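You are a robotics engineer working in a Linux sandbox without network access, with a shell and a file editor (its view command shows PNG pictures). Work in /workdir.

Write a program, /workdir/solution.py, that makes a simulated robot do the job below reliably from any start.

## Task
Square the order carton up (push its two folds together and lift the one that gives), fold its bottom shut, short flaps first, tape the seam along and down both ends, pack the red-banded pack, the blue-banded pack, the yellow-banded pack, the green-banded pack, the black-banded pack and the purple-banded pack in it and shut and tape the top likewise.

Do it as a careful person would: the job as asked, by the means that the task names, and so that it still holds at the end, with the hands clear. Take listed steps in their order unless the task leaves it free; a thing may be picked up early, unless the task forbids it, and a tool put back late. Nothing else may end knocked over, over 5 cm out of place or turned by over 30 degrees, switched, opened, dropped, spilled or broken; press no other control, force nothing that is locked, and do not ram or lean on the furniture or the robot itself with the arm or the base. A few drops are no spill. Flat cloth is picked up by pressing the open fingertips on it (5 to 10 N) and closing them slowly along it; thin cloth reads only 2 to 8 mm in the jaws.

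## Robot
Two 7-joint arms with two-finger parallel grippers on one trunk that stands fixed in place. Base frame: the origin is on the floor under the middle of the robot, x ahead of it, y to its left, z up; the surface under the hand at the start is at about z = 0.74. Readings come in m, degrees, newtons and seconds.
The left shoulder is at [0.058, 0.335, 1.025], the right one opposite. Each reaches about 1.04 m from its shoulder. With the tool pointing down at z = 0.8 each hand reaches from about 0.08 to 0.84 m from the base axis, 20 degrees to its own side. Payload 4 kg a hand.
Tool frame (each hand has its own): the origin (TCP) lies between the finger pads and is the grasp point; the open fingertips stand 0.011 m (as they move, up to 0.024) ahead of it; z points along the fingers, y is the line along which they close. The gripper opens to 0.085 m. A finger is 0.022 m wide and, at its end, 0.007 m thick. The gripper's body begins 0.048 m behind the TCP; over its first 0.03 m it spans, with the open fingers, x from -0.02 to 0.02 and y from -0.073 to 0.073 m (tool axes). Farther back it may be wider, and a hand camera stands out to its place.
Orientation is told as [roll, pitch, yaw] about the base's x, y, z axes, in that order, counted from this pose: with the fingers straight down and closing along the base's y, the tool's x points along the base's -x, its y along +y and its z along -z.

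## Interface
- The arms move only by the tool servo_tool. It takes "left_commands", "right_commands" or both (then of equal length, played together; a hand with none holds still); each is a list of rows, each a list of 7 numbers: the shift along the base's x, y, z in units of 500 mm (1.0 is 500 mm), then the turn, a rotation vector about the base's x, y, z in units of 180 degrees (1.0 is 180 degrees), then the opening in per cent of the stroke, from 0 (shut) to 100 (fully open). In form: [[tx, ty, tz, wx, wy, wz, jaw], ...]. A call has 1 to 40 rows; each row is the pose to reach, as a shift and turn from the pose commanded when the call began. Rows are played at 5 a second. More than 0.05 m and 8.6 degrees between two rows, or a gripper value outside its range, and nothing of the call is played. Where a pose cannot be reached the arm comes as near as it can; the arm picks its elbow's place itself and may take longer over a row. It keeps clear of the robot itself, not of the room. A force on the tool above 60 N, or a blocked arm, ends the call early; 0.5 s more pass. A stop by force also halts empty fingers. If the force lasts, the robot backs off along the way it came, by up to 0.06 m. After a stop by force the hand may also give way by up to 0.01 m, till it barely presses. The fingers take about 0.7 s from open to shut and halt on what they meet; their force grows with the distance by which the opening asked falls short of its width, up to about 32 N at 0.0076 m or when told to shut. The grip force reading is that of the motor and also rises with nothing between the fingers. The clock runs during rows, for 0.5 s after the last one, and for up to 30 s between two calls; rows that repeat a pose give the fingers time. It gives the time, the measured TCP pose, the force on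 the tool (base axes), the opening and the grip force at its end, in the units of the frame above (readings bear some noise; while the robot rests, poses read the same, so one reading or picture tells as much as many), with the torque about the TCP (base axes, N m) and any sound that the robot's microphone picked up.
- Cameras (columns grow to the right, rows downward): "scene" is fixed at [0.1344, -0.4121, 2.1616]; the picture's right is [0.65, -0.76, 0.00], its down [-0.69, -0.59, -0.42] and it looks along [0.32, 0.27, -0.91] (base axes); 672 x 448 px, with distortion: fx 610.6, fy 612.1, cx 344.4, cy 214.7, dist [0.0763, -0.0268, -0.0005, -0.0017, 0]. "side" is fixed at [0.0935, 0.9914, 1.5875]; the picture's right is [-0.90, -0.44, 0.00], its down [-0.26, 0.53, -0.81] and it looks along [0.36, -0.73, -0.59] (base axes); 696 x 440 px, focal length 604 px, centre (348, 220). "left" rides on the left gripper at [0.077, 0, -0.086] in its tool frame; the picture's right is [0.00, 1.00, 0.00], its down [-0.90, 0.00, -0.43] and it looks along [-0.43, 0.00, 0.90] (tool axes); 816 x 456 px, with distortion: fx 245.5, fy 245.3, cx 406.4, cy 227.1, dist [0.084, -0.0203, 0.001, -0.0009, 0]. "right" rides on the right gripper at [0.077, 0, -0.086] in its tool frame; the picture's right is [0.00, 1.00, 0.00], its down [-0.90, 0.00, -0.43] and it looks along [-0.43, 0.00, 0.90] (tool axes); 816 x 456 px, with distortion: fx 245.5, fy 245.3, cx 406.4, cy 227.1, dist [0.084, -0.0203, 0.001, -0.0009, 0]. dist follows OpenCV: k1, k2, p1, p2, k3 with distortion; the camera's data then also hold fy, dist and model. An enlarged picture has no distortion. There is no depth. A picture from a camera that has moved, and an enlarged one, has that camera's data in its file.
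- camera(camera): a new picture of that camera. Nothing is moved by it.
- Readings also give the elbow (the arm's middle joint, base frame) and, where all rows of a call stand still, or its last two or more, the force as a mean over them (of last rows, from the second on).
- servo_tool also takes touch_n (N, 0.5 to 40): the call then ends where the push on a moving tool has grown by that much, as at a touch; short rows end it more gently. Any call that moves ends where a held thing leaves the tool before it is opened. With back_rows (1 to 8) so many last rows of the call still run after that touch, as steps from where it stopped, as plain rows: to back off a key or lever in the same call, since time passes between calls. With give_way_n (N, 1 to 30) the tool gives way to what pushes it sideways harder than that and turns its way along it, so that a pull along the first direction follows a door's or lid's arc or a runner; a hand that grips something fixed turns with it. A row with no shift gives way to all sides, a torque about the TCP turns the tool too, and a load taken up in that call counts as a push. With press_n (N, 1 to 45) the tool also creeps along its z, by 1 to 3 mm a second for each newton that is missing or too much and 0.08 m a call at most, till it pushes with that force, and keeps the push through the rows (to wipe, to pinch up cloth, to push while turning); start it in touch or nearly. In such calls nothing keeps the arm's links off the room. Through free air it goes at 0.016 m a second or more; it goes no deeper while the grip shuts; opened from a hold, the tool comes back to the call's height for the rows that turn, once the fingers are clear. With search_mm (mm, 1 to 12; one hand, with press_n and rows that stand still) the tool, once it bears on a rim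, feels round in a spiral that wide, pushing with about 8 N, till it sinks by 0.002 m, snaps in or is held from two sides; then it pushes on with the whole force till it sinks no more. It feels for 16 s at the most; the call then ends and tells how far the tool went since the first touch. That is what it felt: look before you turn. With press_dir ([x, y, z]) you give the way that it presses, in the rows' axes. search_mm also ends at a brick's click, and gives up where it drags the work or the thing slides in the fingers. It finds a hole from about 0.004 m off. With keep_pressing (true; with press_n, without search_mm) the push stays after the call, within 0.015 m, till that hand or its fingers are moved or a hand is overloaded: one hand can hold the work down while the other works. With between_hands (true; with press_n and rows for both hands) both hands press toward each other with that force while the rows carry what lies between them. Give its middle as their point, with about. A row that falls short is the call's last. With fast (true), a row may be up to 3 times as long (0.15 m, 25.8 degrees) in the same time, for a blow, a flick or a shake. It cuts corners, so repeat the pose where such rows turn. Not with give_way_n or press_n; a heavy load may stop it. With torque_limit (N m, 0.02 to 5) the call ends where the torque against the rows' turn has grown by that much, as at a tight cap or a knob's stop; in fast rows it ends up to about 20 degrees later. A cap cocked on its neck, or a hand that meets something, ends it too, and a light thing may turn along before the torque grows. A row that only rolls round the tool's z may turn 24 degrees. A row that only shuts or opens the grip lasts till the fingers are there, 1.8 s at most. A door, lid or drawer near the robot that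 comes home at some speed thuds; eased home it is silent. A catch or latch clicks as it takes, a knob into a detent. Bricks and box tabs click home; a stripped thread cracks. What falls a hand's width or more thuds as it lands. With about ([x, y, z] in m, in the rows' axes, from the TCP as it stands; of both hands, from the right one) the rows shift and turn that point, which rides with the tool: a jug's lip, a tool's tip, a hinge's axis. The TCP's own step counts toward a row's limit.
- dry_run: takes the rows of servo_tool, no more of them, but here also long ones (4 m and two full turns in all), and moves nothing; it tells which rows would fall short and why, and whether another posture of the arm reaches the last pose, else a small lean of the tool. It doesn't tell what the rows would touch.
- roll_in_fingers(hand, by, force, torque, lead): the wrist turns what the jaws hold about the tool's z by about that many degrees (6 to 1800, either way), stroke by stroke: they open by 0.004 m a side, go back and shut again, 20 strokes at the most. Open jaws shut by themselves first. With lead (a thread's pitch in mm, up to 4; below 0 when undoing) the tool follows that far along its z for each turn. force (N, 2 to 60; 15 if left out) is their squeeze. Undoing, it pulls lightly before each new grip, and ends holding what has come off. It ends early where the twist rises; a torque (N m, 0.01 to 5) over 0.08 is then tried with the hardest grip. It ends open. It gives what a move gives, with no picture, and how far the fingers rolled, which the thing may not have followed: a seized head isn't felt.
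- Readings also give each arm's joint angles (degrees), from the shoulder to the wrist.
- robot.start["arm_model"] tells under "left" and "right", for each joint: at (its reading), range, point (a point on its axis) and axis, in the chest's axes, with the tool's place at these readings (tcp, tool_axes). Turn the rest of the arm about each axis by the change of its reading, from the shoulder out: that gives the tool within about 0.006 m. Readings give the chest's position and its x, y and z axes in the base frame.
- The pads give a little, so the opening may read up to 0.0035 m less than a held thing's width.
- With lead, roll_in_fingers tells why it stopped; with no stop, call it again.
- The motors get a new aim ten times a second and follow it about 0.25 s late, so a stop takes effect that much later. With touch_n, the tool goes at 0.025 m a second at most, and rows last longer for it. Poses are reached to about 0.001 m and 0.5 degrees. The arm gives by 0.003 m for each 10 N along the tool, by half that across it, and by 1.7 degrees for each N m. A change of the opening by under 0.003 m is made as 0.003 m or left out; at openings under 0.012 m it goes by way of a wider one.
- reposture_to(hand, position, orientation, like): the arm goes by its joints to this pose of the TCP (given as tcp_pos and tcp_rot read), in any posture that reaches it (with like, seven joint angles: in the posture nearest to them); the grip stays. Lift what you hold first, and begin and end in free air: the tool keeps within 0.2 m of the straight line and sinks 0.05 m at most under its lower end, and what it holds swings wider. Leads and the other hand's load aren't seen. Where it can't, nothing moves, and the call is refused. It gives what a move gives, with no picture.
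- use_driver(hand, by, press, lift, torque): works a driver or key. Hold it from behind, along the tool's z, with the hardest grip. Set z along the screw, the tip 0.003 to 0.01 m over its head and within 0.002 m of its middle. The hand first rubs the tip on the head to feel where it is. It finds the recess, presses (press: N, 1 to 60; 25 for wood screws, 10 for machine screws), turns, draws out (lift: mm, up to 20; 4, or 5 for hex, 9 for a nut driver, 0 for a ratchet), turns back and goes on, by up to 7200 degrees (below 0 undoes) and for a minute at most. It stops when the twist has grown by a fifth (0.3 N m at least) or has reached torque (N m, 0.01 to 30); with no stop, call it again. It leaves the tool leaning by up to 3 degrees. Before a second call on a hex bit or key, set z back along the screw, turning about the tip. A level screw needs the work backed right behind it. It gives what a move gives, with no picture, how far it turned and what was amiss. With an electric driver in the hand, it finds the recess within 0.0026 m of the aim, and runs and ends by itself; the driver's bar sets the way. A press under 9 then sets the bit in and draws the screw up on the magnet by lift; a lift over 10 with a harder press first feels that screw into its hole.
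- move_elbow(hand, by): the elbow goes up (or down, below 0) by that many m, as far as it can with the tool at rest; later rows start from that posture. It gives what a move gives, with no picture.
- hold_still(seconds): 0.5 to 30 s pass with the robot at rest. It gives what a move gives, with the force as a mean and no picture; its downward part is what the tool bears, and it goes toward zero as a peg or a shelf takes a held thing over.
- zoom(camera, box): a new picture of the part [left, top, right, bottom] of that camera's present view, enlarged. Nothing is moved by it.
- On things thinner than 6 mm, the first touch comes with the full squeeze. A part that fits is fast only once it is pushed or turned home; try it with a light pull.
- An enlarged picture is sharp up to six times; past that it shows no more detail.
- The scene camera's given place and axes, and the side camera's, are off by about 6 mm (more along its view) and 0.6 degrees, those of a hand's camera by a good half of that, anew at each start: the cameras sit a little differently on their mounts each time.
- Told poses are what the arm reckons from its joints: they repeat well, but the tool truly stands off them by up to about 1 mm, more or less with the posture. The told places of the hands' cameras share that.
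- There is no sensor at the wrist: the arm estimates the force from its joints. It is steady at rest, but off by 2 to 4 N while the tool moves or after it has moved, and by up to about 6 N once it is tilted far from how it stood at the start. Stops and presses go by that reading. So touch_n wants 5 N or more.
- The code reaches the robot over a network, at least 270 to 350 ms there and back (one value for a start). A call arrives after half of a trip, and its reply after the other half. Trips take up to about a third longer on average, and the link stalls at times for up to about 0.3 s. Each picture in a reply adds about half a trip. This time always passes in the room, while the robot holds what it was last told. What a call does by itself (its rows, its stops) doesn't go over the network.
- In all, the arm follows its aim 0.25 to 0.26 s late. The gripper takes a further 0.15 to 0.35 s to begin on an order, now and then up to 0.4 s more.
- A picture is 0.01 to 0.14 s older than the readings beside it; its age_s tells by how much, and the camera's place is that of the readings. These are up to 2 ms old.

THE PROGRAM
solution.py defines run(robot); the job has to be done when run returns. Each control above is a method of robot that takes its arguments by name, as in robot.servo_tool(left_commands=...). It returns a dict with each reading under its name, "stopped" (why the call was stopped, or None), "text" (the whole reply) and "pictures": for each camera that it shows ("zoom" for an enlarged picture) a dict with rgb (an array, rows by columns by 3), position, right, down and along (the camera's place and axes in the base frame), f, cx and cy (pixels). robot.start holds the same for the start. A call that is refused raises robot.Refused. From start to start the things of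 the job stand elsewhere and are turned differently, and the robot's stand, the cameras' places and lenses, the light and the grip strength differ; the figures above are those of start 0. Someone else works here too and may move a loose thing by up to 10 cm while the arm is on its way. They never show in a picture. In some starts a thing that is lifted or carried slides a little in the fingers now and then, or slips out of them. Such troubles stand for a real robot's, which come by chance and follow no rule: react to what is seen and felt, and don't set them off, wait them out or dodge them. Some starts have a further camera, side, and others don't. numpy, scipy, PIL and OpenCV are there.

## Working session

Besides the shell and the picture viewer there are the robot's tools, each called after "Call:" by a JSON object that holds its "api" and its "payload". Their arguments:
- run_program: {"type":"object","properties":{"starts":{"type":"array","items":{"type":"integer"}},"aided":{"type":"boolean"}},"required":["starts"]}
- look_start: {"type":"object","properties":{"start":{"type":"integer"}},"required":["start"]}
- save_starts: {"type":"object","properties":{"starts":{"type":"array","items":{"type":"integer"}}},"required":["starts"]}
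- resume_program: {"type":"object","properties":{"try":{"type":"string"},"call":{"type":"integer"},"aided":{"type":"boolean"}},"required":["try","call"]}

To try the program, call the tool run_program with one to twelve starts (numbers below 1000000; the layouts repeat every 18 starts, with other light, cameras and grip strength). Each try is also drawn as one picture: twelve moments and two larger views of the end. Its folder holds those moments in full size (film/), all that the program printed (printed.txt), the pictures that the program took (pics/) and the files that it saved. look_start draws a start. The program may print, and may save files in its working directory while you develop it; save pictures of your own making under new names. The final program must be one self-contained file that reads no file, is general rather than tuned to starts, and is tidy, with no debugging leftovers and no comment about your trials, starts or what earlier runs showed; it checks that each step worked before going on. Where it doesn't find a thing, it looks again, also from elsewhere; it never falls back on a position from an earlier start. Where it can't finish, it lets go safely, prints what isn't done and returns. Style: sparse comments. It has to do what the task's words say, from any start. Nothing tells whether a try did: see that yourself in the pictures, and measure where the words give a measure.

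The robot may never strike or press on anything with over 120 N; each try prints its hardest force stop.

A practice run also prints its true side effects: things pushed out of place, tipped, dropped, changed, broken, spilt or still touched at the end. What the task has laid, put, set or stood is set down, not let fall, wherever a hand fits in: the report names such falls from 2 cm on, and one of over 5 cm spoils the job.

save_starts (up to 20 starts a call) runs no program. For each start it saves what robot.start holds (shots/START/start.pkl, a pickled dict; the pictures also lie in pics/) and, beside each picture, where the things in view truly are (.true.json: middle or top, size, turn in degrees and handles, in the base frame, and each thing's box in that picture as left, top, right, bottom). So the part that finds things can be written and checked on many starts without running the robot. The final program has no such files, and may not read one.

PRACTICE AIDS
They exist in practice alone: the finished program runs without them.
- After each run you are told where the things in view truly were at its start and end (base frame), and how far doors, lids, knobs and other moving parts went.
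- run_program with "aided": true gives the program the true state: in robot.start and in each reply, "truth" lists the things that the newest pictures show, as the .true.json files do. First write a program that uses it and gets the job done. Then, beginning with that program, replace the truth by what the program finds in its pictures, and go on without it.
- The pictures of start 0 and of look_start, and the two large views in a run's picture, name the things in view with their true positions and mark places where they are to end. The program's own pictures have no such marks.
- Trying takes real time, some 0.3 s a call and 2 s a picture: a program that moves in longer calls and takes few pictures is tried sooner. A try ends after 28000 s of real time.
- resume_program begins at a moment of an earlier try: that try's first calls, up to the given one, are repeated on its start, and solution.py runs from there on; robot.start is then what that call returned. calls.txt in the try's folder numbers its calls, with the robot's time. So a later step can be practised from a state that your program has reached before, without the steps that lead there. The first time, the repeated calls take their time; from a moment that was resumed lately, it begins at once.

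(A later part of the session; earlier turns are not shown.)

```bash
cd /workdir && cat dev/core.py
```

```text
"""Squares a carton, tapes its bottom, packs it and tapes its top."""
from collections import namedtuple
from contextlib import suppress
from copy import copy
from functools import partial

import cv2
import numpy as np
from scipy.optimize import least_squares
from scipy.spatial.transform import Rotation

X, Y, Z = np.eye(3)
DOWN = np.diag([-1.0, 1.0, -1.0])
SIDE, OTHER = {"left": 1, "right": -1}, {"left": "right", "right": "left"}
TABLE = 0.74

# Arm: upper arm, forearm, wrist to TCP; the mast stands behind the chest.
UPPER, FORE, HAND = 0.4208, 0.3143, 0.3095
MAST = np.array([-0.06, 0.0])
PAD = 0.011
ELBOW_IN, ELBOW_OUT = -0.05, 0.42
# Degrees a row; a joint that has to go faster makes the arm swing its elbow.
JOINT_STEP = 7
HAND_BALLS = np.array([(0, 0, -0.23, 0.05), (0.02, 0, -0.16, 0.07), (0.077, 0, -0.086, 0.025),
                       (0, 0, -0.08, 0.07), (0, 0.035, 0, 0.025), (0, -0.035, 0, 0.025)])

Plan = namedtuple("Plan", "q margin cost acts")


class Trouble(Exception):
    pass


def require(condition, complaint):
    if not condition:
        raise Trouble(complaint)


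def V(*values):
    return np.array(values, float)


def norm(v):
    return np.linalg.norm(v, axis=-1)


def unit(v):
    v = np.asarray(v, float)
    return v / np.maximum(norm(v), 1e-12)[..., None]


def sincos(degrees):
    return np.sin(np.radians(degrees)), np.cos(np.radians(degrees))


def rot(axis, degrees):
    return Rotation.from_rotvec(unit(axis) * np.radians(degrees)).as_matrix()


def rotvec(R):
    return Rotation.from_matrix(R).as_rotvec()


def heading(v):
    return np.degrees(np.arctan2(v[1], v[0]))


def wrap(degrees, period=360):
    return (degrees + period / 2) % period - period / 2


def pointing(fingers, camera):
    """Tool axes with the fingers along one direction and the camera toward another."""
    z = unit(fingers)
    x = unit(camera - z * (camera @ z))
    return np.column_stack([x, np.cross(z, x), z])


def leaning(toward, degrees, camera=None):
    s, c = sincos(degrees)
    return pointing(-toward * s - Z * c, toward if camera is None else camera)


def tip_length(jaw):
    return 0.0245 - 0.05715 * (1 - np.sqrt(1 - ((jaw * 0.000425 - 0.005) / 0.05715) ** 2))


def tips_at(point, R, jaw, x=0.0, y=0.0):
    """Waypoint that puts the place (x, y) of the fingertips' end on a point."""
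    return point - R @ V(x, y, tip_length(jaw)), R, jaw


def shifted(waypoint, by):
    return (waypoint[0] + by, *waypoint[1:])


def steps_between(a, b, step, turn):
    angle = np.degrees(norm(rotvec(b[1] @ a[1].T)))
    return max(1, int(np.ceil(max(norm(b[0] - a[0]) / step, angle / turn) - 1e-6)))


def between(a, b, count):
    turn = rotvec(b[1] @ a[1].T)
    return [(a[0] + f * (b[0] - a[0]), Rotation.from_rotvec(f * turn).as_matrix() @ a[1], *b[2:])
            for f in np.arange(1, count + 1) / count]


def filled(path):
    poses = [path[0]]
    for a, b in zip(path, path[1:]):
        poses += between(a, b, steps_between(a, b, 0.025, 5))
    return poses


def free_ways(a, b, side):
    """Ways from a to b: straight or bowed, rolling the hand one way round or the other."""
    axis = np.cross(a[1][:, 2], b[1][:, 2])
    tilt = np.degrees(np.arctan2(norm(axis), a[1][:, 2] @ b[1][:, 2]))
    roll = np.degrees(rotvec((rot(axis, tilt) @ a[1]).T @ b[1])[2])
    bows = 0 * Z, V(-0.02, 0, 0.1), V(-0.1, 0, 0.04), V(-0.02, 0.1 * side, 0.05)
    return [[(a[0] + f * (b[0] - a[0]) + 2 * np.sqrt(f - f * f) * bow, rot(axis, f * tilt) @ a[1] @ rot(Z, f * r), b[2])
             for f in np.arange(1, 9) / 8]
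            for bow in bows for r in (roll, roll - np.copysign(360, roll))]


def awkwardness(q):
    """A shoulder or wrist that is bent backward, or an elbow turned in, leaves few ways on."""
    return 12 * (q[1] < 0) + 25 * (q[5] < 0) + 0.15 * max(q[2] - 25, 0)


def merit(plan):
    return min(plan.margin, 20) - plan.cost - awkwardness(plan.q)


def thinned(plans):
    """The best plan for each posture."""
    return list({tuple(np.round(p.q / 15)): p for p in sorted(plans, key=merit)}.values())


class Arm:
    """Kinematics of one arm, for many postures at a time."""

    def __init__(self, model, chest, axes):
        self.zero = V(*model["at"])
        self.low, self.high = np.array(model["range"]).T
        self.points = np.array(model["point"]) @ axes + chest
        self.axes = unit(np.array(model["axis"]) @ axes)
        self.tcp = V(*model["tcp"]) @ axes + chest
        self.tool = (np.array(model["tool_axes"]) @ axes).T

    def forward(self, q):
        R, t = np.tile(np.eye(3), (len(q), 1, 1)), np.zeros((len(q), 3))
        points, axes = [], []
        for point, axis, angle in zip(self.points, self.axes, (q - self.zero).T):
            points.append(R @ point + t)
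            axes.append(R @ axis)
            s, c = sincos(angle[:, None, None])
            K = np.cross(np.eye(3), axis)
            R = R @ (np.eye(3) + s * K + (1 - c) * (K @ K))
            t = points[-1] - R @ point
        return R @ self.tcp + t, R @ self.tool, np.stack(points, 1), np.stack(axes, 1)

    def solve(self, q, pose, elbow=None, rounds=3):
        """Least joint motion to a pose, which is also how the arm follows its rows."""
        for _ in range(rounds):
            p, R, points, axes = self.forward(q)
            J = [np.cross(axes, p[:, None] - points), 0.3 * axes]
            e = [pose[0] - p, 0.3 * rotvec(pose[1] @ R.transpose(0, 2, 1))]
            if elbow is not None:
                J.append(0.1 * np.cross(axes, points[:, 3:4] - points) * (np.arange(7) < 3)[:, None])
                e.append(0.1 * (elbow - points[:, 3]))
            J, e = np.concatenate(J, 2), np.concatenate(e, 1)
            dq = np.linalg.solve(J @ J.transpose(0, 2, 1) + 2e-5 * np.eye(7), J @ e[..., None])[..., 0]
            q = q + np.degrees(dq * np.minimum(1, 0.3 / (abs(dq).max(1, keepdims=True) + 1e-9)))
        return q, norm(e[:, :6])

    def postures(self, pose):
        shoulder = self.points[1]
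        line = pose[0] - HAND * pose[1][:, 2] - shoulder
        along = (UPPER ** 2 - FORE ** 2 + line @ line) / (2 * norm(line))
        u = unit(line)
        up = unit(Z - u * u[2])
        s, c = sincos(np.arange(-80, 81, 10)[:, None])
        elbows = shoulder + along * u + np.sqrt(max(UPPER ** 2 - along ** 2, 1e-6)) * (c * up + s * np.cross(up, u))
        q = self.solve(np.tile(self.zero, (len(s), 1)), pose, elbows, 40)[0]
        q = np.where(wrap(q[:, 1:2]) > 0, q, q * V(1, -1, 1, 1, 1, 1, 1) + V(180, 0, 180, 0, 0, 0, 0))
        q = np.where(wrap(q[:, 5:6]) > 0, q, q * V(1, 1, 1, 1, 1, -1, 1) + V(0, 0, 0, 0, 180, 0, 180))
        return wrap(self.solve(q, pose, rounds=4)[0])

    def drawn_in(self, pose, most=0.69):
        """The pose, shifted level toward the shoulder as far as the arm needs."""
        line = pose[0] - HAND * pose[1][:, 2] - self.points[1]
        excess = norm(line[:2]) - np.sqrt(most ** 2 - line[2] ** 2)
        return shifted(pose, -max(excess, 0) * unit(line * V(1, 1, 0)))

    def slack(self, q):
        """Degrees left to the nearest joint's end."""
        return (np.minimum(q - self.low, self.high - q) * V(1, 1, 1, 3, 1, 2, 1)).min(1)

    def bend(self, q):
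        """Degrees from a straight shoulder or wrist, where the arm's way cannot be foreseen."""
        return 1 + abs(q[:, [1, 5]]).min(1)

    def balls(self, q, load):
        """Middles and radii of balls that cover the arm, the hand and its load."""
        p, R, points, _ = self.forward(q)
        links = [points[:, i] + f * (points[:, i + 2] - points[:, i]) for i in (1, 3) for f in (0.25, 0.5, 0.75, 1)]
        tool = V(*HAND_BALLS, *load)
        middles = np.concatenate([np.stack(links, 1), p[:, None] + tool[:, :3] @ R.transpose(0, 2, 1)], 1)
        return middles, np.r_[np.full(len(links), 0.05), tool[:, 3]]


class Bot:
    """Moves the hands through waypoints (position, axes, opening) given in the base frame."""

    def __init__(self, robot):
        self.robot = robot
        self.now = start = robot.start
        chest, axes = V(*start["chest position"]), np.array(start["chest axes"])
        self.arm = {h: Arm(start["arm_model"][h], chest, axes) for h in SIDE}
        self.aim = {h: (*self.pose(h), 100.0) for h in SIDE}
        self.load = {h: [] for h in SIDE}
        self.way_back = {}
        self.wall = -np.inf
        self.elbow_out = dict.fromkeys(SIDE, ELBOW_IN)
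        self.things = []
        self.heard = ""

    def pose(self, hand):
        R = Rotation.from_euler("xyz", self.now[hand + "_tcp_rot"], degrees=True).as_matrix()
        return V(*self.now[hand + "_tcp_pos"]), R @ DOWN

    def joints(self, hand):
        return np.array([self.now[hand + "_joint angles"]], float)

    def force(self, hand):
        return V(*self.now[hand + "_ft_force"])

    def width(self, hand):
        return self.now[hand + "_gripper_width"]

    def move(self, speed=0.2, turn=40, hold=0, touch=None, **paths):
        """Plays the hands' waypoints together; returns whether a touch ended them."""
        paths = {h: p if isinstance(p, list) else [p] for h, p in paths.items()}
        last, rows, q = dict(self.aim), {h: [] for h in SIDE}, {h: self.joints(h) for h in paths}
        for i in range(max(map(len, paths.values()))):
            goal = {h: paths[h][i] if i < len(paths.get(h, ())) else last[h] for h in SIDE}
            count, haste = max(steps_between(last[h], goal[h], speed / 5, turn / 5) for h in SIDE), 1
            for h in paths:
                for pose in between(last[h], goal[h], count):
                    before, q[h] = q[h], self.arm[h].solve(q[h], pose)[0]
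                    haste = np.clip(abs(q[h] - before).max() / JOINT_STEP, haste, 4)
            for h in SIDE:
                rows[h] += between(last[h], goal[h], int(np.ceil(count * haste)))
            last = goal
        rows = {h: r + r[-1:] * hold for h, r in rows.items()}
        hands, stops = list(paths), 0
        self.heard = ""
        while rows["left"]:
            done = self.play({h: rows[h][:40] for h in hands}, touch)
            rows = {h: r[done:] for h, r in rows.items()}
            stopped = self.now["stopped"]
            self.check_loads()
            if stopped and "as much as was asked" in stopped:
                return True
            if stopped:
                stops += 1
                if "left the tool" not in stopped or stops > 6:
                    raise Trouble(stopped.split(";")[0])
                hands = list(SIDE)
                count = max(steps_between(self.aim[h], rows[h][0], speed / 5, turn / 5) for h in SIDE)
                rows = {h: between(self.aim[h], r[0], count) + r[1:] for h, r in rows.items()}
        return False

    def play(self, rows, touch):
        """One call; returns how many rows were played."""
        commands = {"touch_n": touch} if touch else {}
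        for h, poses in rows.items():
            p0, R0, _ = self.aim[h]
            commands[h + "_commands"] = [np.r_[(p - p0) / 0.5, rotvec(R @ R0.T) / np.pi, jaw].tolist()
                                         for p, R, jaw in poses]
        self.now = self.robot.servo_tool(**commands)
        text, stopped = self.now["text"], self.now["stopped"]
        self.heard += " ".join(line for line in text.splitlines() if line.startswith("heard"))
        done = len(poses)
        if stopped:
            words = stopped.split()
            done = int(words[3].strip(":,")) - 1 if words[:3] == ["stopped", "in", "row"] else done - 1
        for h, poses in rows.items():
            self.aim[h] = poses[min(done, len(poses) - 1)]
        if stopped or "hand out of reach" in text:
            self.aim = {h: (*self.pose(h), self.aim[h][2]) for h in SIDE}
        if not stopped and "hand out of reach" in text:
            raise Trouble("a pose is out of reach")
        return done

    def check_loads(self):
        for h in SIDE:
            if self.load[h] and (h + " hand): the held thing left" in (self.now["stopped"] or "") or self.width(h) < 0.012):
                self.now = self.robot.hold_still(seconds=1)
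                if self.width(h) < 0.012 or self.now[h + "_gripper_force"] < 3:
                    self.load[h] = []
                    raise Trouble("the %s hand lost its load" % h)

    def shift(self, speed=0.2, hold=0, **by):
        self.move(speed, hold=hold, **{h: shifted(self.aim[h], d) for h, d in by.items()})

    def grip(self, hand, jaw):
        self.move(hold=2, **{hand: (*self.aim[hand][:2], jaw)})

    def room(self, hand, q, travelling=True):
        """Least clearance of the arm in mm; on free ways the things on the table count too."""
        middles, radii = self.arm[hand].balls(q, self.load[hand])
        elbow = 0.25 * np.minimum(SIDE[hand] * middles[:, 3:4, 1] - self.elbow_out[hand], middles[:, 3:4, 2] - TABLE - 0.3) + radii
        gaps = [middles[..., 1] - self.wall, np.minimum(norm(middles[..., :2] - MAST) - 0.06, elbow)]
        if travelling:
            other = OTHER[hand]
            theirs, their_radii = self.arm[other].balls(self.joints(other), self.load[other])
            gaps.append((norm(middles[:, :, None] - theirs[0]) - their_radii).min(2) - 0.01)
            gaps.append(middles[..., 2] - TABLE - 0.06)
            gaps += [thing.distance(middles) for thing in self.things]
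        return 1000 * (np.array(gaps) - radii).min(2)

    def margin(self, hand, q, allowance):
        room = self.room(hand, q, False) if allowance is None else self.room(hand, q) + allowance
        return np.minimum(self.arm[hand].slack(q), room.min(0))

    def foresee(self, hand, q, path, allowance=None):
        """Worst margin (degrees or mm) along a path for each posture, and the postures at its end."""
        arm, margins = self.arm[hand], []
        for pose in filled(path):
            after, miss = arm.solve(q, pose)
            margins += [self.margin(hand, after, allowance), 40 - abs(after - q).max(1), 50 - 2e4 * miss, arm.bend(after)]
            q = after
        return np.min(margins, 0), q

    def swung(self, hand, plans, goals, allowance):
        """The plans, carried on by the joints straight to each of these postures."""
        more = []
        for plan in plans:
            ways = np.linspace(plan.q + 0 * goals, goals, 21).reshape(-1, 7)
            tcp = self.arm[hand].forward(ways)[0].reshape(21, -1, 3)
            stray = norm(tcp - np.linspace(tcp[0], tcp[-1], 21)).max(0)
            sink = np.minimum(tcp[0, :, 2], tcp[-1, :, 2]) - tcp[..., 2].min(0)
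            room = self.margin(hand, ways, allowance).reshape(21, -1).min(0)
            margins = np.min([room, 1000 * (0.19 - stray), 1000 * (0.05 - sink)], 0)
            more += [Plan(q, min(m, plan.margin), plan.cost + 2 + 0.01 * norm(q - plan.q), plan.acts + [(self.swing, q)])
                     for q, m in zip(goals, margins) if m > 0]
        return thinned(more)

    def elbowed(self, hand, plans, pose, allowance):
        """The plans, and each followed by raising or lowering the elbow, which stays on its side of the top."""
        arm, more = self.arm[hand], list(plans)
        for step in (8, -8) if plans else ():
            q = np.array([p.q for p in plans])
            margins = np.array([p.margin for p in plans])
            shoulder, elbow, wrist = arm.forward(q)[2][:, 1::2].transpose(1, 0, 2)
            across = unit(np.cross(wrist - shoulder, Z))
            aside = ((elbow - shoulder) * across).sum(1)
            for k in range(1, 11):
                place = shoulder + Rotation.from_rotvec(unit(wrist - shoulder) * np.radians(step * k)).apply(elbow - shoulder)
                q = arm.solve(arm.solve(q, pose, place)[0], pose, rounds=1)[0]
                sure = np.minimum(abs(aside), ((place - shoulder) * across).sum(1) * np.sign(aside)) > 0.015
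                margins = np.where(sure, np.min([margins, self.margin(hand, q, allowance), arm.bend(q)], 0), -1)
                more += [Plan(q[i], margins[i], p.cost + 1 + 0.1 * k, p.acts + [(self.elbow_to, place[i, 2])])
                         for i, p in enumerate(plans) if margins[i] > 0]
        return thinned(more)

    def followed(self, hand, plans, path, allowance=None, acts=(), cost=0):
        """The plans that can go on along a path."""
        if not plans:
            return []
        margins, ends = self.foresee(hand, np.array([p.q for p in plans]), path, allowance)
        return [Plan(q, min(m, p.margin), p.cost + cost, p.acts + list(acts))
                for p, m, q in zip(plans, margins, ends) if m > 0]

    def travelled(self, hand, plans, start, goal, effort, allowance=None):
        """The plans, carried on through free air; more effort brings in the elbow and longer ways."""
        ways = free_ways(start, goal, SIDE[hand])[:1 if effort < 2 else 2 if allowance is None else None]
        if effort >= 2:
            plans = self.elbowed(hand, plans, start, allowance)
        plans = thinned([p for i, way in enumerate(ways)
                         for p in self.followed(hand, plans, [start] + way, allowance, [(self.glide, way)], 0.3 * i)])
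        return self.elbowed(hand, plans, goal, allowance) if effort else plans

    def onward(self, hand, plans, paths, effort):
        """The plans from which all the paths can be run, with the margin that is left for that."""
        plans = self.followed(hand, plans, paths[0], acts=[None])
        for before, path in zip(paths, paths[1:]):
            plans = self.followed(hand, self.travelled(hand, plans, before[-1], path[0], effort + 1), path)
        return [p._replace(acts=p.acts[:p.acts.index(None)]) for p in plans]

    def plans(self, hand, paths, goals, effort, allowance):
        """Ways to the first path; efforts 3 to 5 swing by the joints at the goal, at the start or all the way."""
        plans, start = self.present(hand), self.aim[hand]
        if effort >= 4:
            plans = self.swung(hand, plans, self.arm[hand].postures(start) if effort == 4 else goals, allowance)
        if effort < 5:
            plans = self.travelled(hand, plans, start, paths[0][0], effort, allowance)
        if effort == 3:
            plans = self.swung(hand, sorted(plans, key=merit)[-3:], goals, allowance)
        return self.onward(hand, plans, paths, effort)

    def present(self, hand):
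        return [Plan(self.joints(hand)[0], 99, 0, [])]

    def reach(self, hand, *paths, detour=True):
        """Goes through free air to the first path's start, in a posture that suits all the paths."""
        paths = [p if isinstance(p, list) else [p] for p in paths]
        goals = self.arm[hand].postures(paths[0][0])
        efforts = [0, 1, 2, 3, 4] if self.load[hand] else [0, 1, 2, 5, 3, 4]
        for _ in range(7):
            ends = np.minimum(self.room(hand, self.joints(hand)), self.room(hand, goals).max(1, keepdims=True))
            allowance, found = np.maximum(0, 16 - ends), []
            for effort in efforts:
                if not any(p.margin > 9 and awkwardness(p.q) < 3 for p, _ in found):
                    found += [(p, effort) for p in self.plans(hand, paths, goals, effort, allowance)]
            if detour and not self.load[hand] and not any(p.margin > 5 and awkwardness(p.q) < 5 for p, _ in found):
                self.park(hand)
                detour = False
                continue
            if not found:
                break
            best, effort = max(found, key=lambda f: merit(f[0]))
            try:
                if not self.carry_out(hand, best.acts, allowance):
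                    continue
            except self.robot.Refused:
                efforts.remove(effort)
                continue
            if best.acts[-1][0] != self.glide:
                self.move(**{hand: paths[0][0]})
            if any(p.margin > min(7, best.margin / 2) for p in self.onward(hand, self.present(hand), paths, effort)):
                return
        raise Trouble("the %s arm finds no clear way" % hand)

    def comfort(self, hand, *paths):
        """The margin with which the paths can be run from the best posture."""
        plans = [Plan(q, 99, 0, []) for q in self.arm[hand].postures(paths[0][0])]
        return max([min(p.margin, 25) for p in self.onward(hand, plans, paths, 1)], default=0)

    def clearance(self, path):
        """Millimetres between the hand and the things on the table."""
        middles = np.array([p + HAND_BALLS[:, :3] @ R.T for p, R, _ in path])
        return 1000 * min([(thing.distance(middles) - HAND_BALLS[:, 3]).min() for thing in self.things], default=1)

    def easiest(self, hand, options):
        """The first of these paths that the arm runs with ease, or else the least cramped."""
        margins = []
        for path in options:
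            clearance = self.clearance(path)
            margins.append(min(clearance, self.comfort(hand, path)) if clearance > 0 else clearance)
            if margins[-1] > 15:
                break
        require(max(margins) > 0, "the %s hand has no room" % hand)
        return options[np.argmax(margins)]

    def park(self, hand):
        place = V(0.42, max(0.34 * SIDE[hand], self.wall + 0.22), 1.06)
        if norm(self.aim[hand][0] - place) > 0.005:
            self.reach(hand, (place, pointing(-Z, X), 100), detour=False)

    def rise(self, hand, height):
        p, R, jaw = self.aim[hand]
        jaw = jaw if self.load[hand] else max(jaw, 40)
        self.grip(hand, jaw)
        self.move(0.1, **{hand: self.arm[hand].drawn_in((V(*p[:2], max(p[2] + 0.02, height)), R, jaw), 0.72)})

    def pick(self, hand, grasp, widths, load):
        """Goes down to a grasp with open jaws, which then have to shut to within the widths."""
        self.move(0.1, **{hand: shifted(grasp, 0.045 * unit(self.aim[hand][0] - grasp[0]))})
        require(not self.move(0.025, touch=15, **{hand: grasp}), "something is in the %s hand's way" % hand)
        self.grip(hand, 0)
        if not widths[0] < self.width(hand) < widths[1]:
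            self.grip(hand, grasp[2])
            raise Trouble("the %s hand missed its grasp" % hand)
        self.load[hand] = load

    def lay_back(self, hand):
        *way, rest, away = self.way_back[hand]
        self.reach(hand, way + [rest])
        self.move(0.1, **{hand: way + [shifted(rest, 0.025 * Z)]})
        self.move(0.025, touch=15, **{hand: rest})
        self.load[hand] = []
        self.grip(hand, away[2])
        self.move(0.15, **{hand: away})

    def ease(self, hand, path):
        """Moves the elbow, with the hand at rest, if the path needs it."""
        aim = self.aim[hand]
        plans = self.followed(hand, self.elbowed(hand, self.present(hand), aim, None), [aim] + path)
        require(plans, "the %s arm cannot go on" % hand)
        for act, what in max(plans, key=merit).acts:
            act(hand, what)
            self.move(**{hand: aim})

    def carry_out(self, hand, acts, allowance):
        """Stops short, and says so, where the arm stands too differently from the plan."""
        for act, what in acts:
            if act != self.glide:
                act(hand, what)
            elif not self.glide(hand, what, allowance):
                return False
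        return True

    def glide(self, hand, way, allowance):
        """Goes bit by bit where a slightly different posture would not get through."""
        while way:
            postures = self.joints(hand) + np.outer((0, 10, -10), np.arange(7) == 2)
            margins = self.foresee(hand, postures, [self.aim[hand]] + way, allowance)[0]
            if margins[0] <= 0:
                return False
            count = len(way) if margins.min() > -10 or len(filled([self.aim[hand]] + way)) < 10 else 2
            self.move(**{hand: way[:count]})
            way = way[count:]
        return True

    def elbow_to(self, hand, height):
        by = height - self.now[hand + "_elbow"][2]
        self.settle(hand, self.robot.move_elbow(hand=hand, by=float(by + np.copysign(0.004, by))))

    def swing(self, hand, q):
        p, R = self.arm[hand].forward(q[None])[:2]
        angles = Rotation.from_matrix(R[0] @ DOWN).as_euler("xyz", degrees=True)
        self.settle(hand, self.robot.reposture_to(hand=hand, position=p[0].tolist(),
                                                  orientation=angles.tolist(), like=q.tolist()))

    def settle(self, hand, reply):
        self.now = reply
        for h in SIDE if reply["stopped"] else [hand]:
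            self.aim[h] = (*self.pose(h), self.aim[h][2])
        self.check_loads()
        if reply["stopped"]:
            raise Trouble(reply["stopped"].split(";")[0])
```

```bash
cd /workdir && cat dev/see.py
```

```text
# Carton: half spans to the walls' mid-planes, wall height, flap length, half the board.
HALF_LONG, HALF_WIDE, WALL, FLAP, SKIN = 0.1118, 0.0916, 0.136, 0.092, 0.0018
SHORT_DROP, SPRUNG = 0.004, 0.07
BOTTOM_UP, UPRIGHT = TABLE + 0.227, TABLE + 0.138
HALF_TUBE, HALF_FLAT, HALF_TALL = WALL / 2 + FLAP, 0.2, 0.1144

# Pack, along its axis from its middle toward the film's tail.
PACKS = ("red", "blue", "yellow", "green", "black", "purple")
PACK_RADIUS, PACK_HALF, BAND = 0.0255, 0.0845, (-0.0485, -0.016)

# Tape gun, in its own axes from the handle's middle: x toward the nose, z up as it lies.
ROLL, ROLLER, ROLLER_RADIUS, HUB_RADIUS = V(0.132, 0.026, 0), V(0.2355, -0.0325, 0), 0.012, 0.037
GUN_HEIGHT, GUN_GRIP = 0.029, V(0.045, 0, 0.002)

EYE = V(0.077, 0, -0.086)
FINGER_OUTLINE = V((0.31, 0.1), (0.53, 0.1), (0.85, 0.42), (1.2, 0.44), (1.7, 1), (0, 1), (0, 0.66), (0.47, 0.66), (0.31, 0.32))
# Hue, its tolerance and the least saturation.
HUES = {"red": (2, 16, 0.3), "blue": (218, 22, 0.3), "yellow": (53, 14, 0.3), "green": (136, 35, 0.15),
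        "purple": (272, 25, 0.2), "orange": (30, 16, 0.48)}

Fit = namedtuple("Fit", "place yaw skew score")


def ramp(values, zero, one):
    return np.clip((values - zero) / (one - zero), 0, 1)


class View:
    """A picture with its camera, which fix shifts and turns a little in its own axes."""

    def __init__(self, picture, fix=np.zeros(6), gain=1 / 255):
        self.K = V((picture["f"], 0, picture["cx"]), (0, picture.get("fy", picture["f"]), picture["cy"]), (0, 0, 1))
        self.dist = V(*picture.get("dist", [0] * 5))
        self.told = V(*picture["position"]), V(*(picture[k] for k in ("right", "down", "along"))).T
        self.correct(fix)
        self.rgb = cv2.GaussianBlur((picture["rgb"] * gain).astype(np.float32), (0, 0), 0.7)
        self.hidden = np.zeros(self.rgb.shape[:2], np.uint8)
        self.maps = {}

    def correct(self, fix):
        place, axes = self.told
        self.place, self.axes = place + axes @ fix[:3], axes @ Rotation.from_rotvec(fix[3:]).as_matrix()

    def within(self, origin, axes):
        """The same view, reckoned in another frame."""
        view = copy(self)
        view.place, view.axes = (self.place - origin) @ axes, axes.T @ self.axes
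        return view

    def without_fingers(self, jaw=100):
        for side in (1, -1):
            for shut in np.linspace(0, 1 - jaw / 100, 4):
                outline = (FINGER_OUTLINE - shut * V(0.4, 0.05)) * (side, 1)
                cv2.fillPoly(self.hidden, [np.int32(outline * self.K[0, 0] + self.K[:2, 2])], 1)
        return self

    def project(self, points):
        d = (points - self.place) @ self.axes
        x, y = np.moveaxis(np.clip(d[..., :2] / np.maximum(d[..., 2:], 1e-6), -1.8, 1.8), -1, 0)
        k1, k2, p1, p2, k3 = self.dist
        r2 = np.minimum(x * x + y * y, 3.6)
        gain = 1 + r2 * (k1 + r2 * (k2 + r2 * k3)) + 2 * p1 * y + 2 * p2 * x
        return np.stack([x * gain + p2 * r2, y * gain + p1 * r2], -1) * self.K.diagonal()[:2] + self.K[:2, 2]

    def rays(self, pixels):
        """Directions in the camera's axes."""
        flat = cv2.undistortPointsIter(np.array(pixels, float).reshape(-1, 1, 2), self.K, self.dist, None, None,
                                       (cv2.TERM_CRITERIA_COUNT, 30, 0))[:, 0]
        return unit(np.c_[flat, np.ones(len(flat))])

    def layer(self, name):
        hue, saturation, value = cv2.split(cv2.cvtColor(self.rgb, cv2.COLOR_RGB2HSV))
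        if name in HUES:
            middle, tolerance, least = HUES[name]
            return (ramp(abs(wrap(hue - middle)), tolerance, tolerance - 8) * ramp(saturation, least, least + 0.2)
                    * ramp(value, 0.08, 0.16))
        if name == "white":
            return ramp(saturation, 0.22, 0.12) * ramp(value, 0.26, 0.4)
        if name == "black":
            return ramp(saturation, 0.26, 0.16) * ramp(value, 0.38, 0.28)
        red, green, blue = cv2.split(np.log(self.rgb + 0.03))
        if name == "flutes":
            return np.tanh(10 * cv2.GaussianBlur(np.sqrt(abs(cv2.cornerMinEigenVal(green, 3))), (0, 0), 1))
        return {"warmth": red - blue, "light": green, "pale": blue, "tone": np.dstack([green, 2 * (red - blue)]), "rgb": self.rgb.copy()}[name]

    def sample(self, name, points):
        """A layer's values at a grid of points; nan where the picture does not show them."""
        if name not in self.maps:
            self.maps[name] = self.layer(name)
            self.maps[name][self.hidden > 0] = np.nan
        pixels = np.nan_to_num(self.project(points), nan=-9).astype(np.float32)
        return cv2.remap(self.maps[name], pixels, None, cv2.INTER_LINEAR, borderValue=[np.nan] * 3)


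def grid(middle, u, v, half, step):
    a, b = (np.arange(-round(h / step), round(h / step) + 1) * step for h in half)
    return middle + a[:, None, None] * u + b[:, None] * v


def box_outline(eye, low, high, count):
    """Points on the outline of a box that is seen from above, and their outward normals."""
    points, normals = [], []
    for axis in (0, 1):
        for sign, corner in ((-1, low), (1, high)):
            p = np.tile(np.linspace(low, high, count + 2)[1:-1], (len(eye), 1, 1))
            p[..., axis] = corner[axis]
            p[..., 2] = np.where(sign * (eye[:, axis] - corner[axis]) > 0, low[2], high[2])[:, None]
            points.append(p)
            normals += [sign * np.eye(3)[axis]] * count
    return np.concatenate(points, 1), np.array(normals)


def carton_outline(half_x, half_y, height):
    """The edges of a box that face the eye; its origin is the middle of its top."""
    half = V(half_x, half_y, height / 2)
    faces = [(a, Z) for a in (X, -X, Y, -Y)]
    if height:
        faces += [(a, -Z) for a in (X, -X, Y, -Y)] + [(a, b) for a in (X, -X) for b in (Y, -Y)]

    def outline(eye, count):
        points, normals = [], []
        for a, b in faces:
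            middle, along = (a + b - Z) * half, np.cross(a, b)
            facing = np.maximum((eye - middle) @ a, (eye - middle) @ b) > 0.03
            if facing.any():
                points.append(np.where(facing, 1, np.nan)[:, None, None]
                              * (middle + np.linspace(-0.9, 0.9, 2 * count)[:, None] * along * half))
                normals.append(np.repeat(unit(np.cross(eye - middle, along))[:, None], 2 * count, 1))
        return [("tone", np.concatenate(points, 1), np.concatenate(normals, 1))]
    return outline


def rim_outline(eye, count):
    """The cut edges of the four upright flaps, which show the board's flutes."""
    steps = np.linspace(-0.85, 0.85, 2 * count)[:, None]
    return [edge for sign in (1, -1) for edge in (("flutes", sign * HALF_WIDE * X + steps * HALF_LONG * Y, X),
                                                  ("flutes", V(0, sign * HALF_LONG, -SHORT_DROP) + steps * HALF_WIDE * X, Y))]


def lid_outline(eye, count):
    steps = np.linspace(-0.9, 0.9, 2 * count)[:, None]
    return ([("tone", 0.091 * side + steps * HALF_LONG * Y, X) for side in (X, -X)]
            + [("tone", np.vstack([end * Y + steps * 0.045 * X for end in (-0.107, 0.1125)]), Y)])


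def roller_outline(eye, count):
    """The tape on the gun's roller: x from the grip toward the nose, y along the roller, z the way that it rolls."""
    steps, axle = np.linspace(-1, 1, count)[:, None], (ROLLER - GUN_GRIP) * X
    out = unit(np.cross(Y, eye - axle))[:, None]
    web = axle + ROLLER_RADIUS * Z - 0.011 * (1 + steps) * V(1, 0, 0.146)
    return ([("orange", np.vstack([web + 0.024 * Y, web - 0.024 * Y]), np.repeat([Y, -Y], count, 0)),
             ("orange", axle + ROLLER_RADIUS * out + 0.02 * steps * Y, out)])


def gun_outline(eye, count):
    s, c = sincos(np.arange(4 * count)[:, None] * 90 / count)
    out = c * X + s * Y
    hub = ROLL + GUN_HEIGHT * Z + HUB_RADIUS * out
    return [("red", hub, out), ("orange", hub, -out),
            ("red", *box_outline(eye, V(-0.059, -0.0105, -0.016), V(0.063, 0.0105, 0.018), count))]


def band_outline(colour, eye, count):
    up, (s, c) = unit(eye * V(0, 1, 1))[:, None], sincos(np.linspace(-45, 45, count)[:, None])
    arc = PACK_RADIUS * (c * up + s * np.cross(up, X))
    edges = [(colour, arc + BAND[0] * X, -X), (colour, arc + BAND[1] * X, X)]
    return edges + ([("pale", points, -out) for _, points, out in edges] if colour == "black" else edges)


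def pack_outline(colour, eye, count):
    side, steps = unit(np.cross(eye, X))[:, None], np.linspace(-1, 1, count)[:, None]
    ribs = np.where(steps < 0, -0.056 + 0.024 * steps, -0.01 + 0.028 * steps), PACK_RADIUS
    cup = 0.045 + 0.015 * steps, 0.0205 - 0.002 * steps
    return band_outline(colour, eye, count) + [("pale", x * X + radius * out, out)
                                               for x, radius in (ribs, cup) for out in (side, -side)]


def leaflet_outline(eye, count):
    steps = np.linspace(-1, 1, 3 * count)[:, None]
    slope = (1.1 + steps) * V(0.03, 0, 0.06)
    return [("white", 0.19 * steps * Y, -X), ("white", slope + 0.208 * Y, Y), ("white", slope - 0.208 * Y, -Y)]


def agreement(view, outline, poses, z, gap):
    """How sharply the picture changes across each part of the outline, 0 to 1, for poses (x, y, yaw, skew)."""
    (s, c), (s2, c2) = sincos(poses[:, 2:3] + poses[:, 3:]), sincos(poses[:, 2:3])
    axes = np.stack([c * X + s * Y, c2 * Y - s2 * X, 0 * c + Z], 1)
    places = np.c_[poses[:, :2], np.full(len(poses), z)][:, None]
    scores = []
    for layer, points, normals in outline(((view.place - places) * axes).sum(2), 4 if gap > 0.006 else 16):
        def across(offset):
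            return view.sample(layer, places + (points + offset * normals) @ axes)

        if layer == "flutes":
            line = np.max([across(f * gap) * (1 - 0.6 * abs(f)) for f in (-0.8, -0.4, 0, 0.4, 0.8)], 0)
            change = line - np.minimum(across(-0.015), across(0.015))
        else:
            change = across(-gap) - across(gap)
            change = np.tanh(2 * norm(change)) if layer == "tone" else np.tanh(3 * change) if layer in ("light", "pale") else change
        expected = np.isfinite(points[..., 0]).sum(-1)
        scores.append(np.nansum(change, 1) / np.maximum(np.isfinite(change).sum(1), 0.5 * expected + 0.5))
    return np.array(scores)


def locate(view, outline, near, spread, yaws, seed=None, free=(1, 1, 1, 0)):
    """The pose of a thing within the spread of a place; a seed (colour, point of the thing) narrows the search."""
    places = grid(near, X, Y, np.broadcast_to(spread, 2), 0.01)
    anchor = 0 * X
    if seed:
        anchor = seed[1]
        places = places[view.sample(seed[0], places + anchor * Z) > 0.6]
    poses = np.vstack([np.c_[(p - rot(Z, yaw) @ anchor)[:, :2], np.tile((yaw, 0), (len(p), 1))]
                       for yaw in yaws for p in [places.reshape(-1, 3)]])
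    if not len(poses):
        return Fit(near, 0, 0, 0)
    scores = np.concatenate([agreement(view, outline, part, near[2], 0.01).mean(0)
                             for part in np.array_split(poses, len(poses) // 4000 + 1)])
    moves = np.unique((np.indices((3,) * 4).reshape(4, -1).T - 1) * V(1, 1, 500, 500) * free, axis=0)
    fits = []
    for _ in range(3):
        pose = poses[scores.argmax()]
        scores[(norm(poses[:, :2] - pose[:2]) < 0.015) & (abs(wrap(poses[:, 2] - pose[2])) < 20)] = -1
        for gap in np.repeat((0.008, 0.005, 0.003, 0.002), 4):
            near_by = np.vstack([pose + gap * f * moves for f in (0.5, 0.12)])
            pose = near_by[agreement(view, outline, near_by, near[2], gap).mean(0).argmax()]
        parts = agreement(view, outline, pose[None], near[2], 0.004)
        fits.append(Fit(V(*pose[:2], near[2]), *pose[2:], (parts.mean() + parts.min()) / 2))
    return best_of(fits)


def best_of(fits):
    return max(fits, key=lambda fit: fit.score)


def same_pose(a, b, shift=0.015, turn=10):
    return norm((a.place - b.place)[:2]) < shift and abs(wrap(a.yaw - b.yaw)) < turn


# Things that lie on the table: outline, height of its origin, yaws to try and seed.
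LOOSE = {"flat carton": (carton_outline(HALF_TUBE, HALF_FLAT, 0), 0.01, range(-48, 49, 3), None),
         "tape gun": (gun_outline, GUN_HEIGHT, range(-180, 180, 5), ("red", ROLL + GUN_HEIGHT * Z)),
         **{k + " pack": (partial(pack_outline, k), PACK_RADIUS, range(-180, 180, 12), (k, V(np.mean(BAND), 0, 0.02)))
            for k in PACKS}}


def locate_loose(name, view, near, spread):
    outline, height, yaws, seed = LOOSE[name]
    return locate(view, outline, V(*near[:2], TABLE + height), spread, yaws, seed)


def table_edges(views):
    """The x of the table's front edge and the y of its right edge, where a wall stands."""
    def strongest(points, across):
        change = [norm(v.sample("tone", points + 0.008 * across) - v.sample("tone", points - 0.008 * across)) for v in views]
        return np.median(np.nan_to_num(np.fmax(*change)), 1).argmax()

    points = grid(V(0.4, 0, TABLE), X, Y, (0.2, 0.5), 0.005)
    front = points[strongest(points, X), 0, 0]
    points = grid(V(front + 0.17, -0.62, TABLE), Y, X, (0.22, 0.15), 0.005)
    warm = np.nan_to_num(views[1].sample("warmth", points)) > 0.1
    return front, points[(warm.mean(1) > 0.3).argmax(), 0, 1]


def white_gain(picture):
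    rgb = picture["rgb"].reshape(-1, 3)
    return 0.75 / np.median(rgb[rgb.min(1) >= np.percentile(rgb.min(1), 98.5)], 0)


def mount_errors(views):
    """How each hand's camera sits on its mount: the fixes that make the rays to matched spots meet."""
    table, sift, found = grid(V(0.62, 0, TABLE + 0.01), X, Y, (0.36, 0.7), 0.0014), cv2.SIFT_create(1500, 3, 0.02), []
    for hand, view in views:
        picture = view.sample("rgb", table).mean(2)
        spots, looks = sift.detectAndCompute(np.uint8(np.nan_to_num(picture).clip(0, 1) * 255),
                                             cv2.erode(np.uint8(np.isfinite(picture)), np.ones((15, 15))))
        places = table[0, 0] + 0.0014 * np.array([(*s.pt[::-1], 0) for s in spots])
        found.append((places, looks, view.rays(view.project(places))))
    pairs = []
    for i, j in zip(*np.triu_indices(len(views), 1)):
        matches = cv2.BFMatcher().knnMatch(found[i][1], found[j][1], 2)
        a, b = np.array([(m.queryIdx, m.trainIdx) for m, n in matches if m.distance < 0.7 * n.distance], int).reshape(-1, 2).T
        close = norm(found[i][0][a] - found[j][0][b]) < 0.03
        pairs.append((views[i][1], views[j][1], found[i][2][a[close]], found[j][2][b[close]]))

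    def misses(fixes):
        for hand, view in views:
            view.correct(fixes[:6] if hand == "left" else fixes[6:])
        errors = [fixes / 0.02]
        for one, other, a, b in pairs:
            a, b, base = a @ one.axes.T, b @ other.axes.T, unit(other.place - one.place)
            errors.append(245 * (np.cross(a, b) @ base) / np.hypot(norm(np.cross(a, base)), norm(np.cross(b, base))))
        return np.concatenate(errors)

    fixes = np.zeros(12)
    for scale in (3, 0.3):
        fixes = least_squares(misses, fixes, loss="cauchy", f_scale=scale, x_scale=0.003).x
    misses(fixes)
    return {"left": fixes[:6], "right": fixes[6:]}
```

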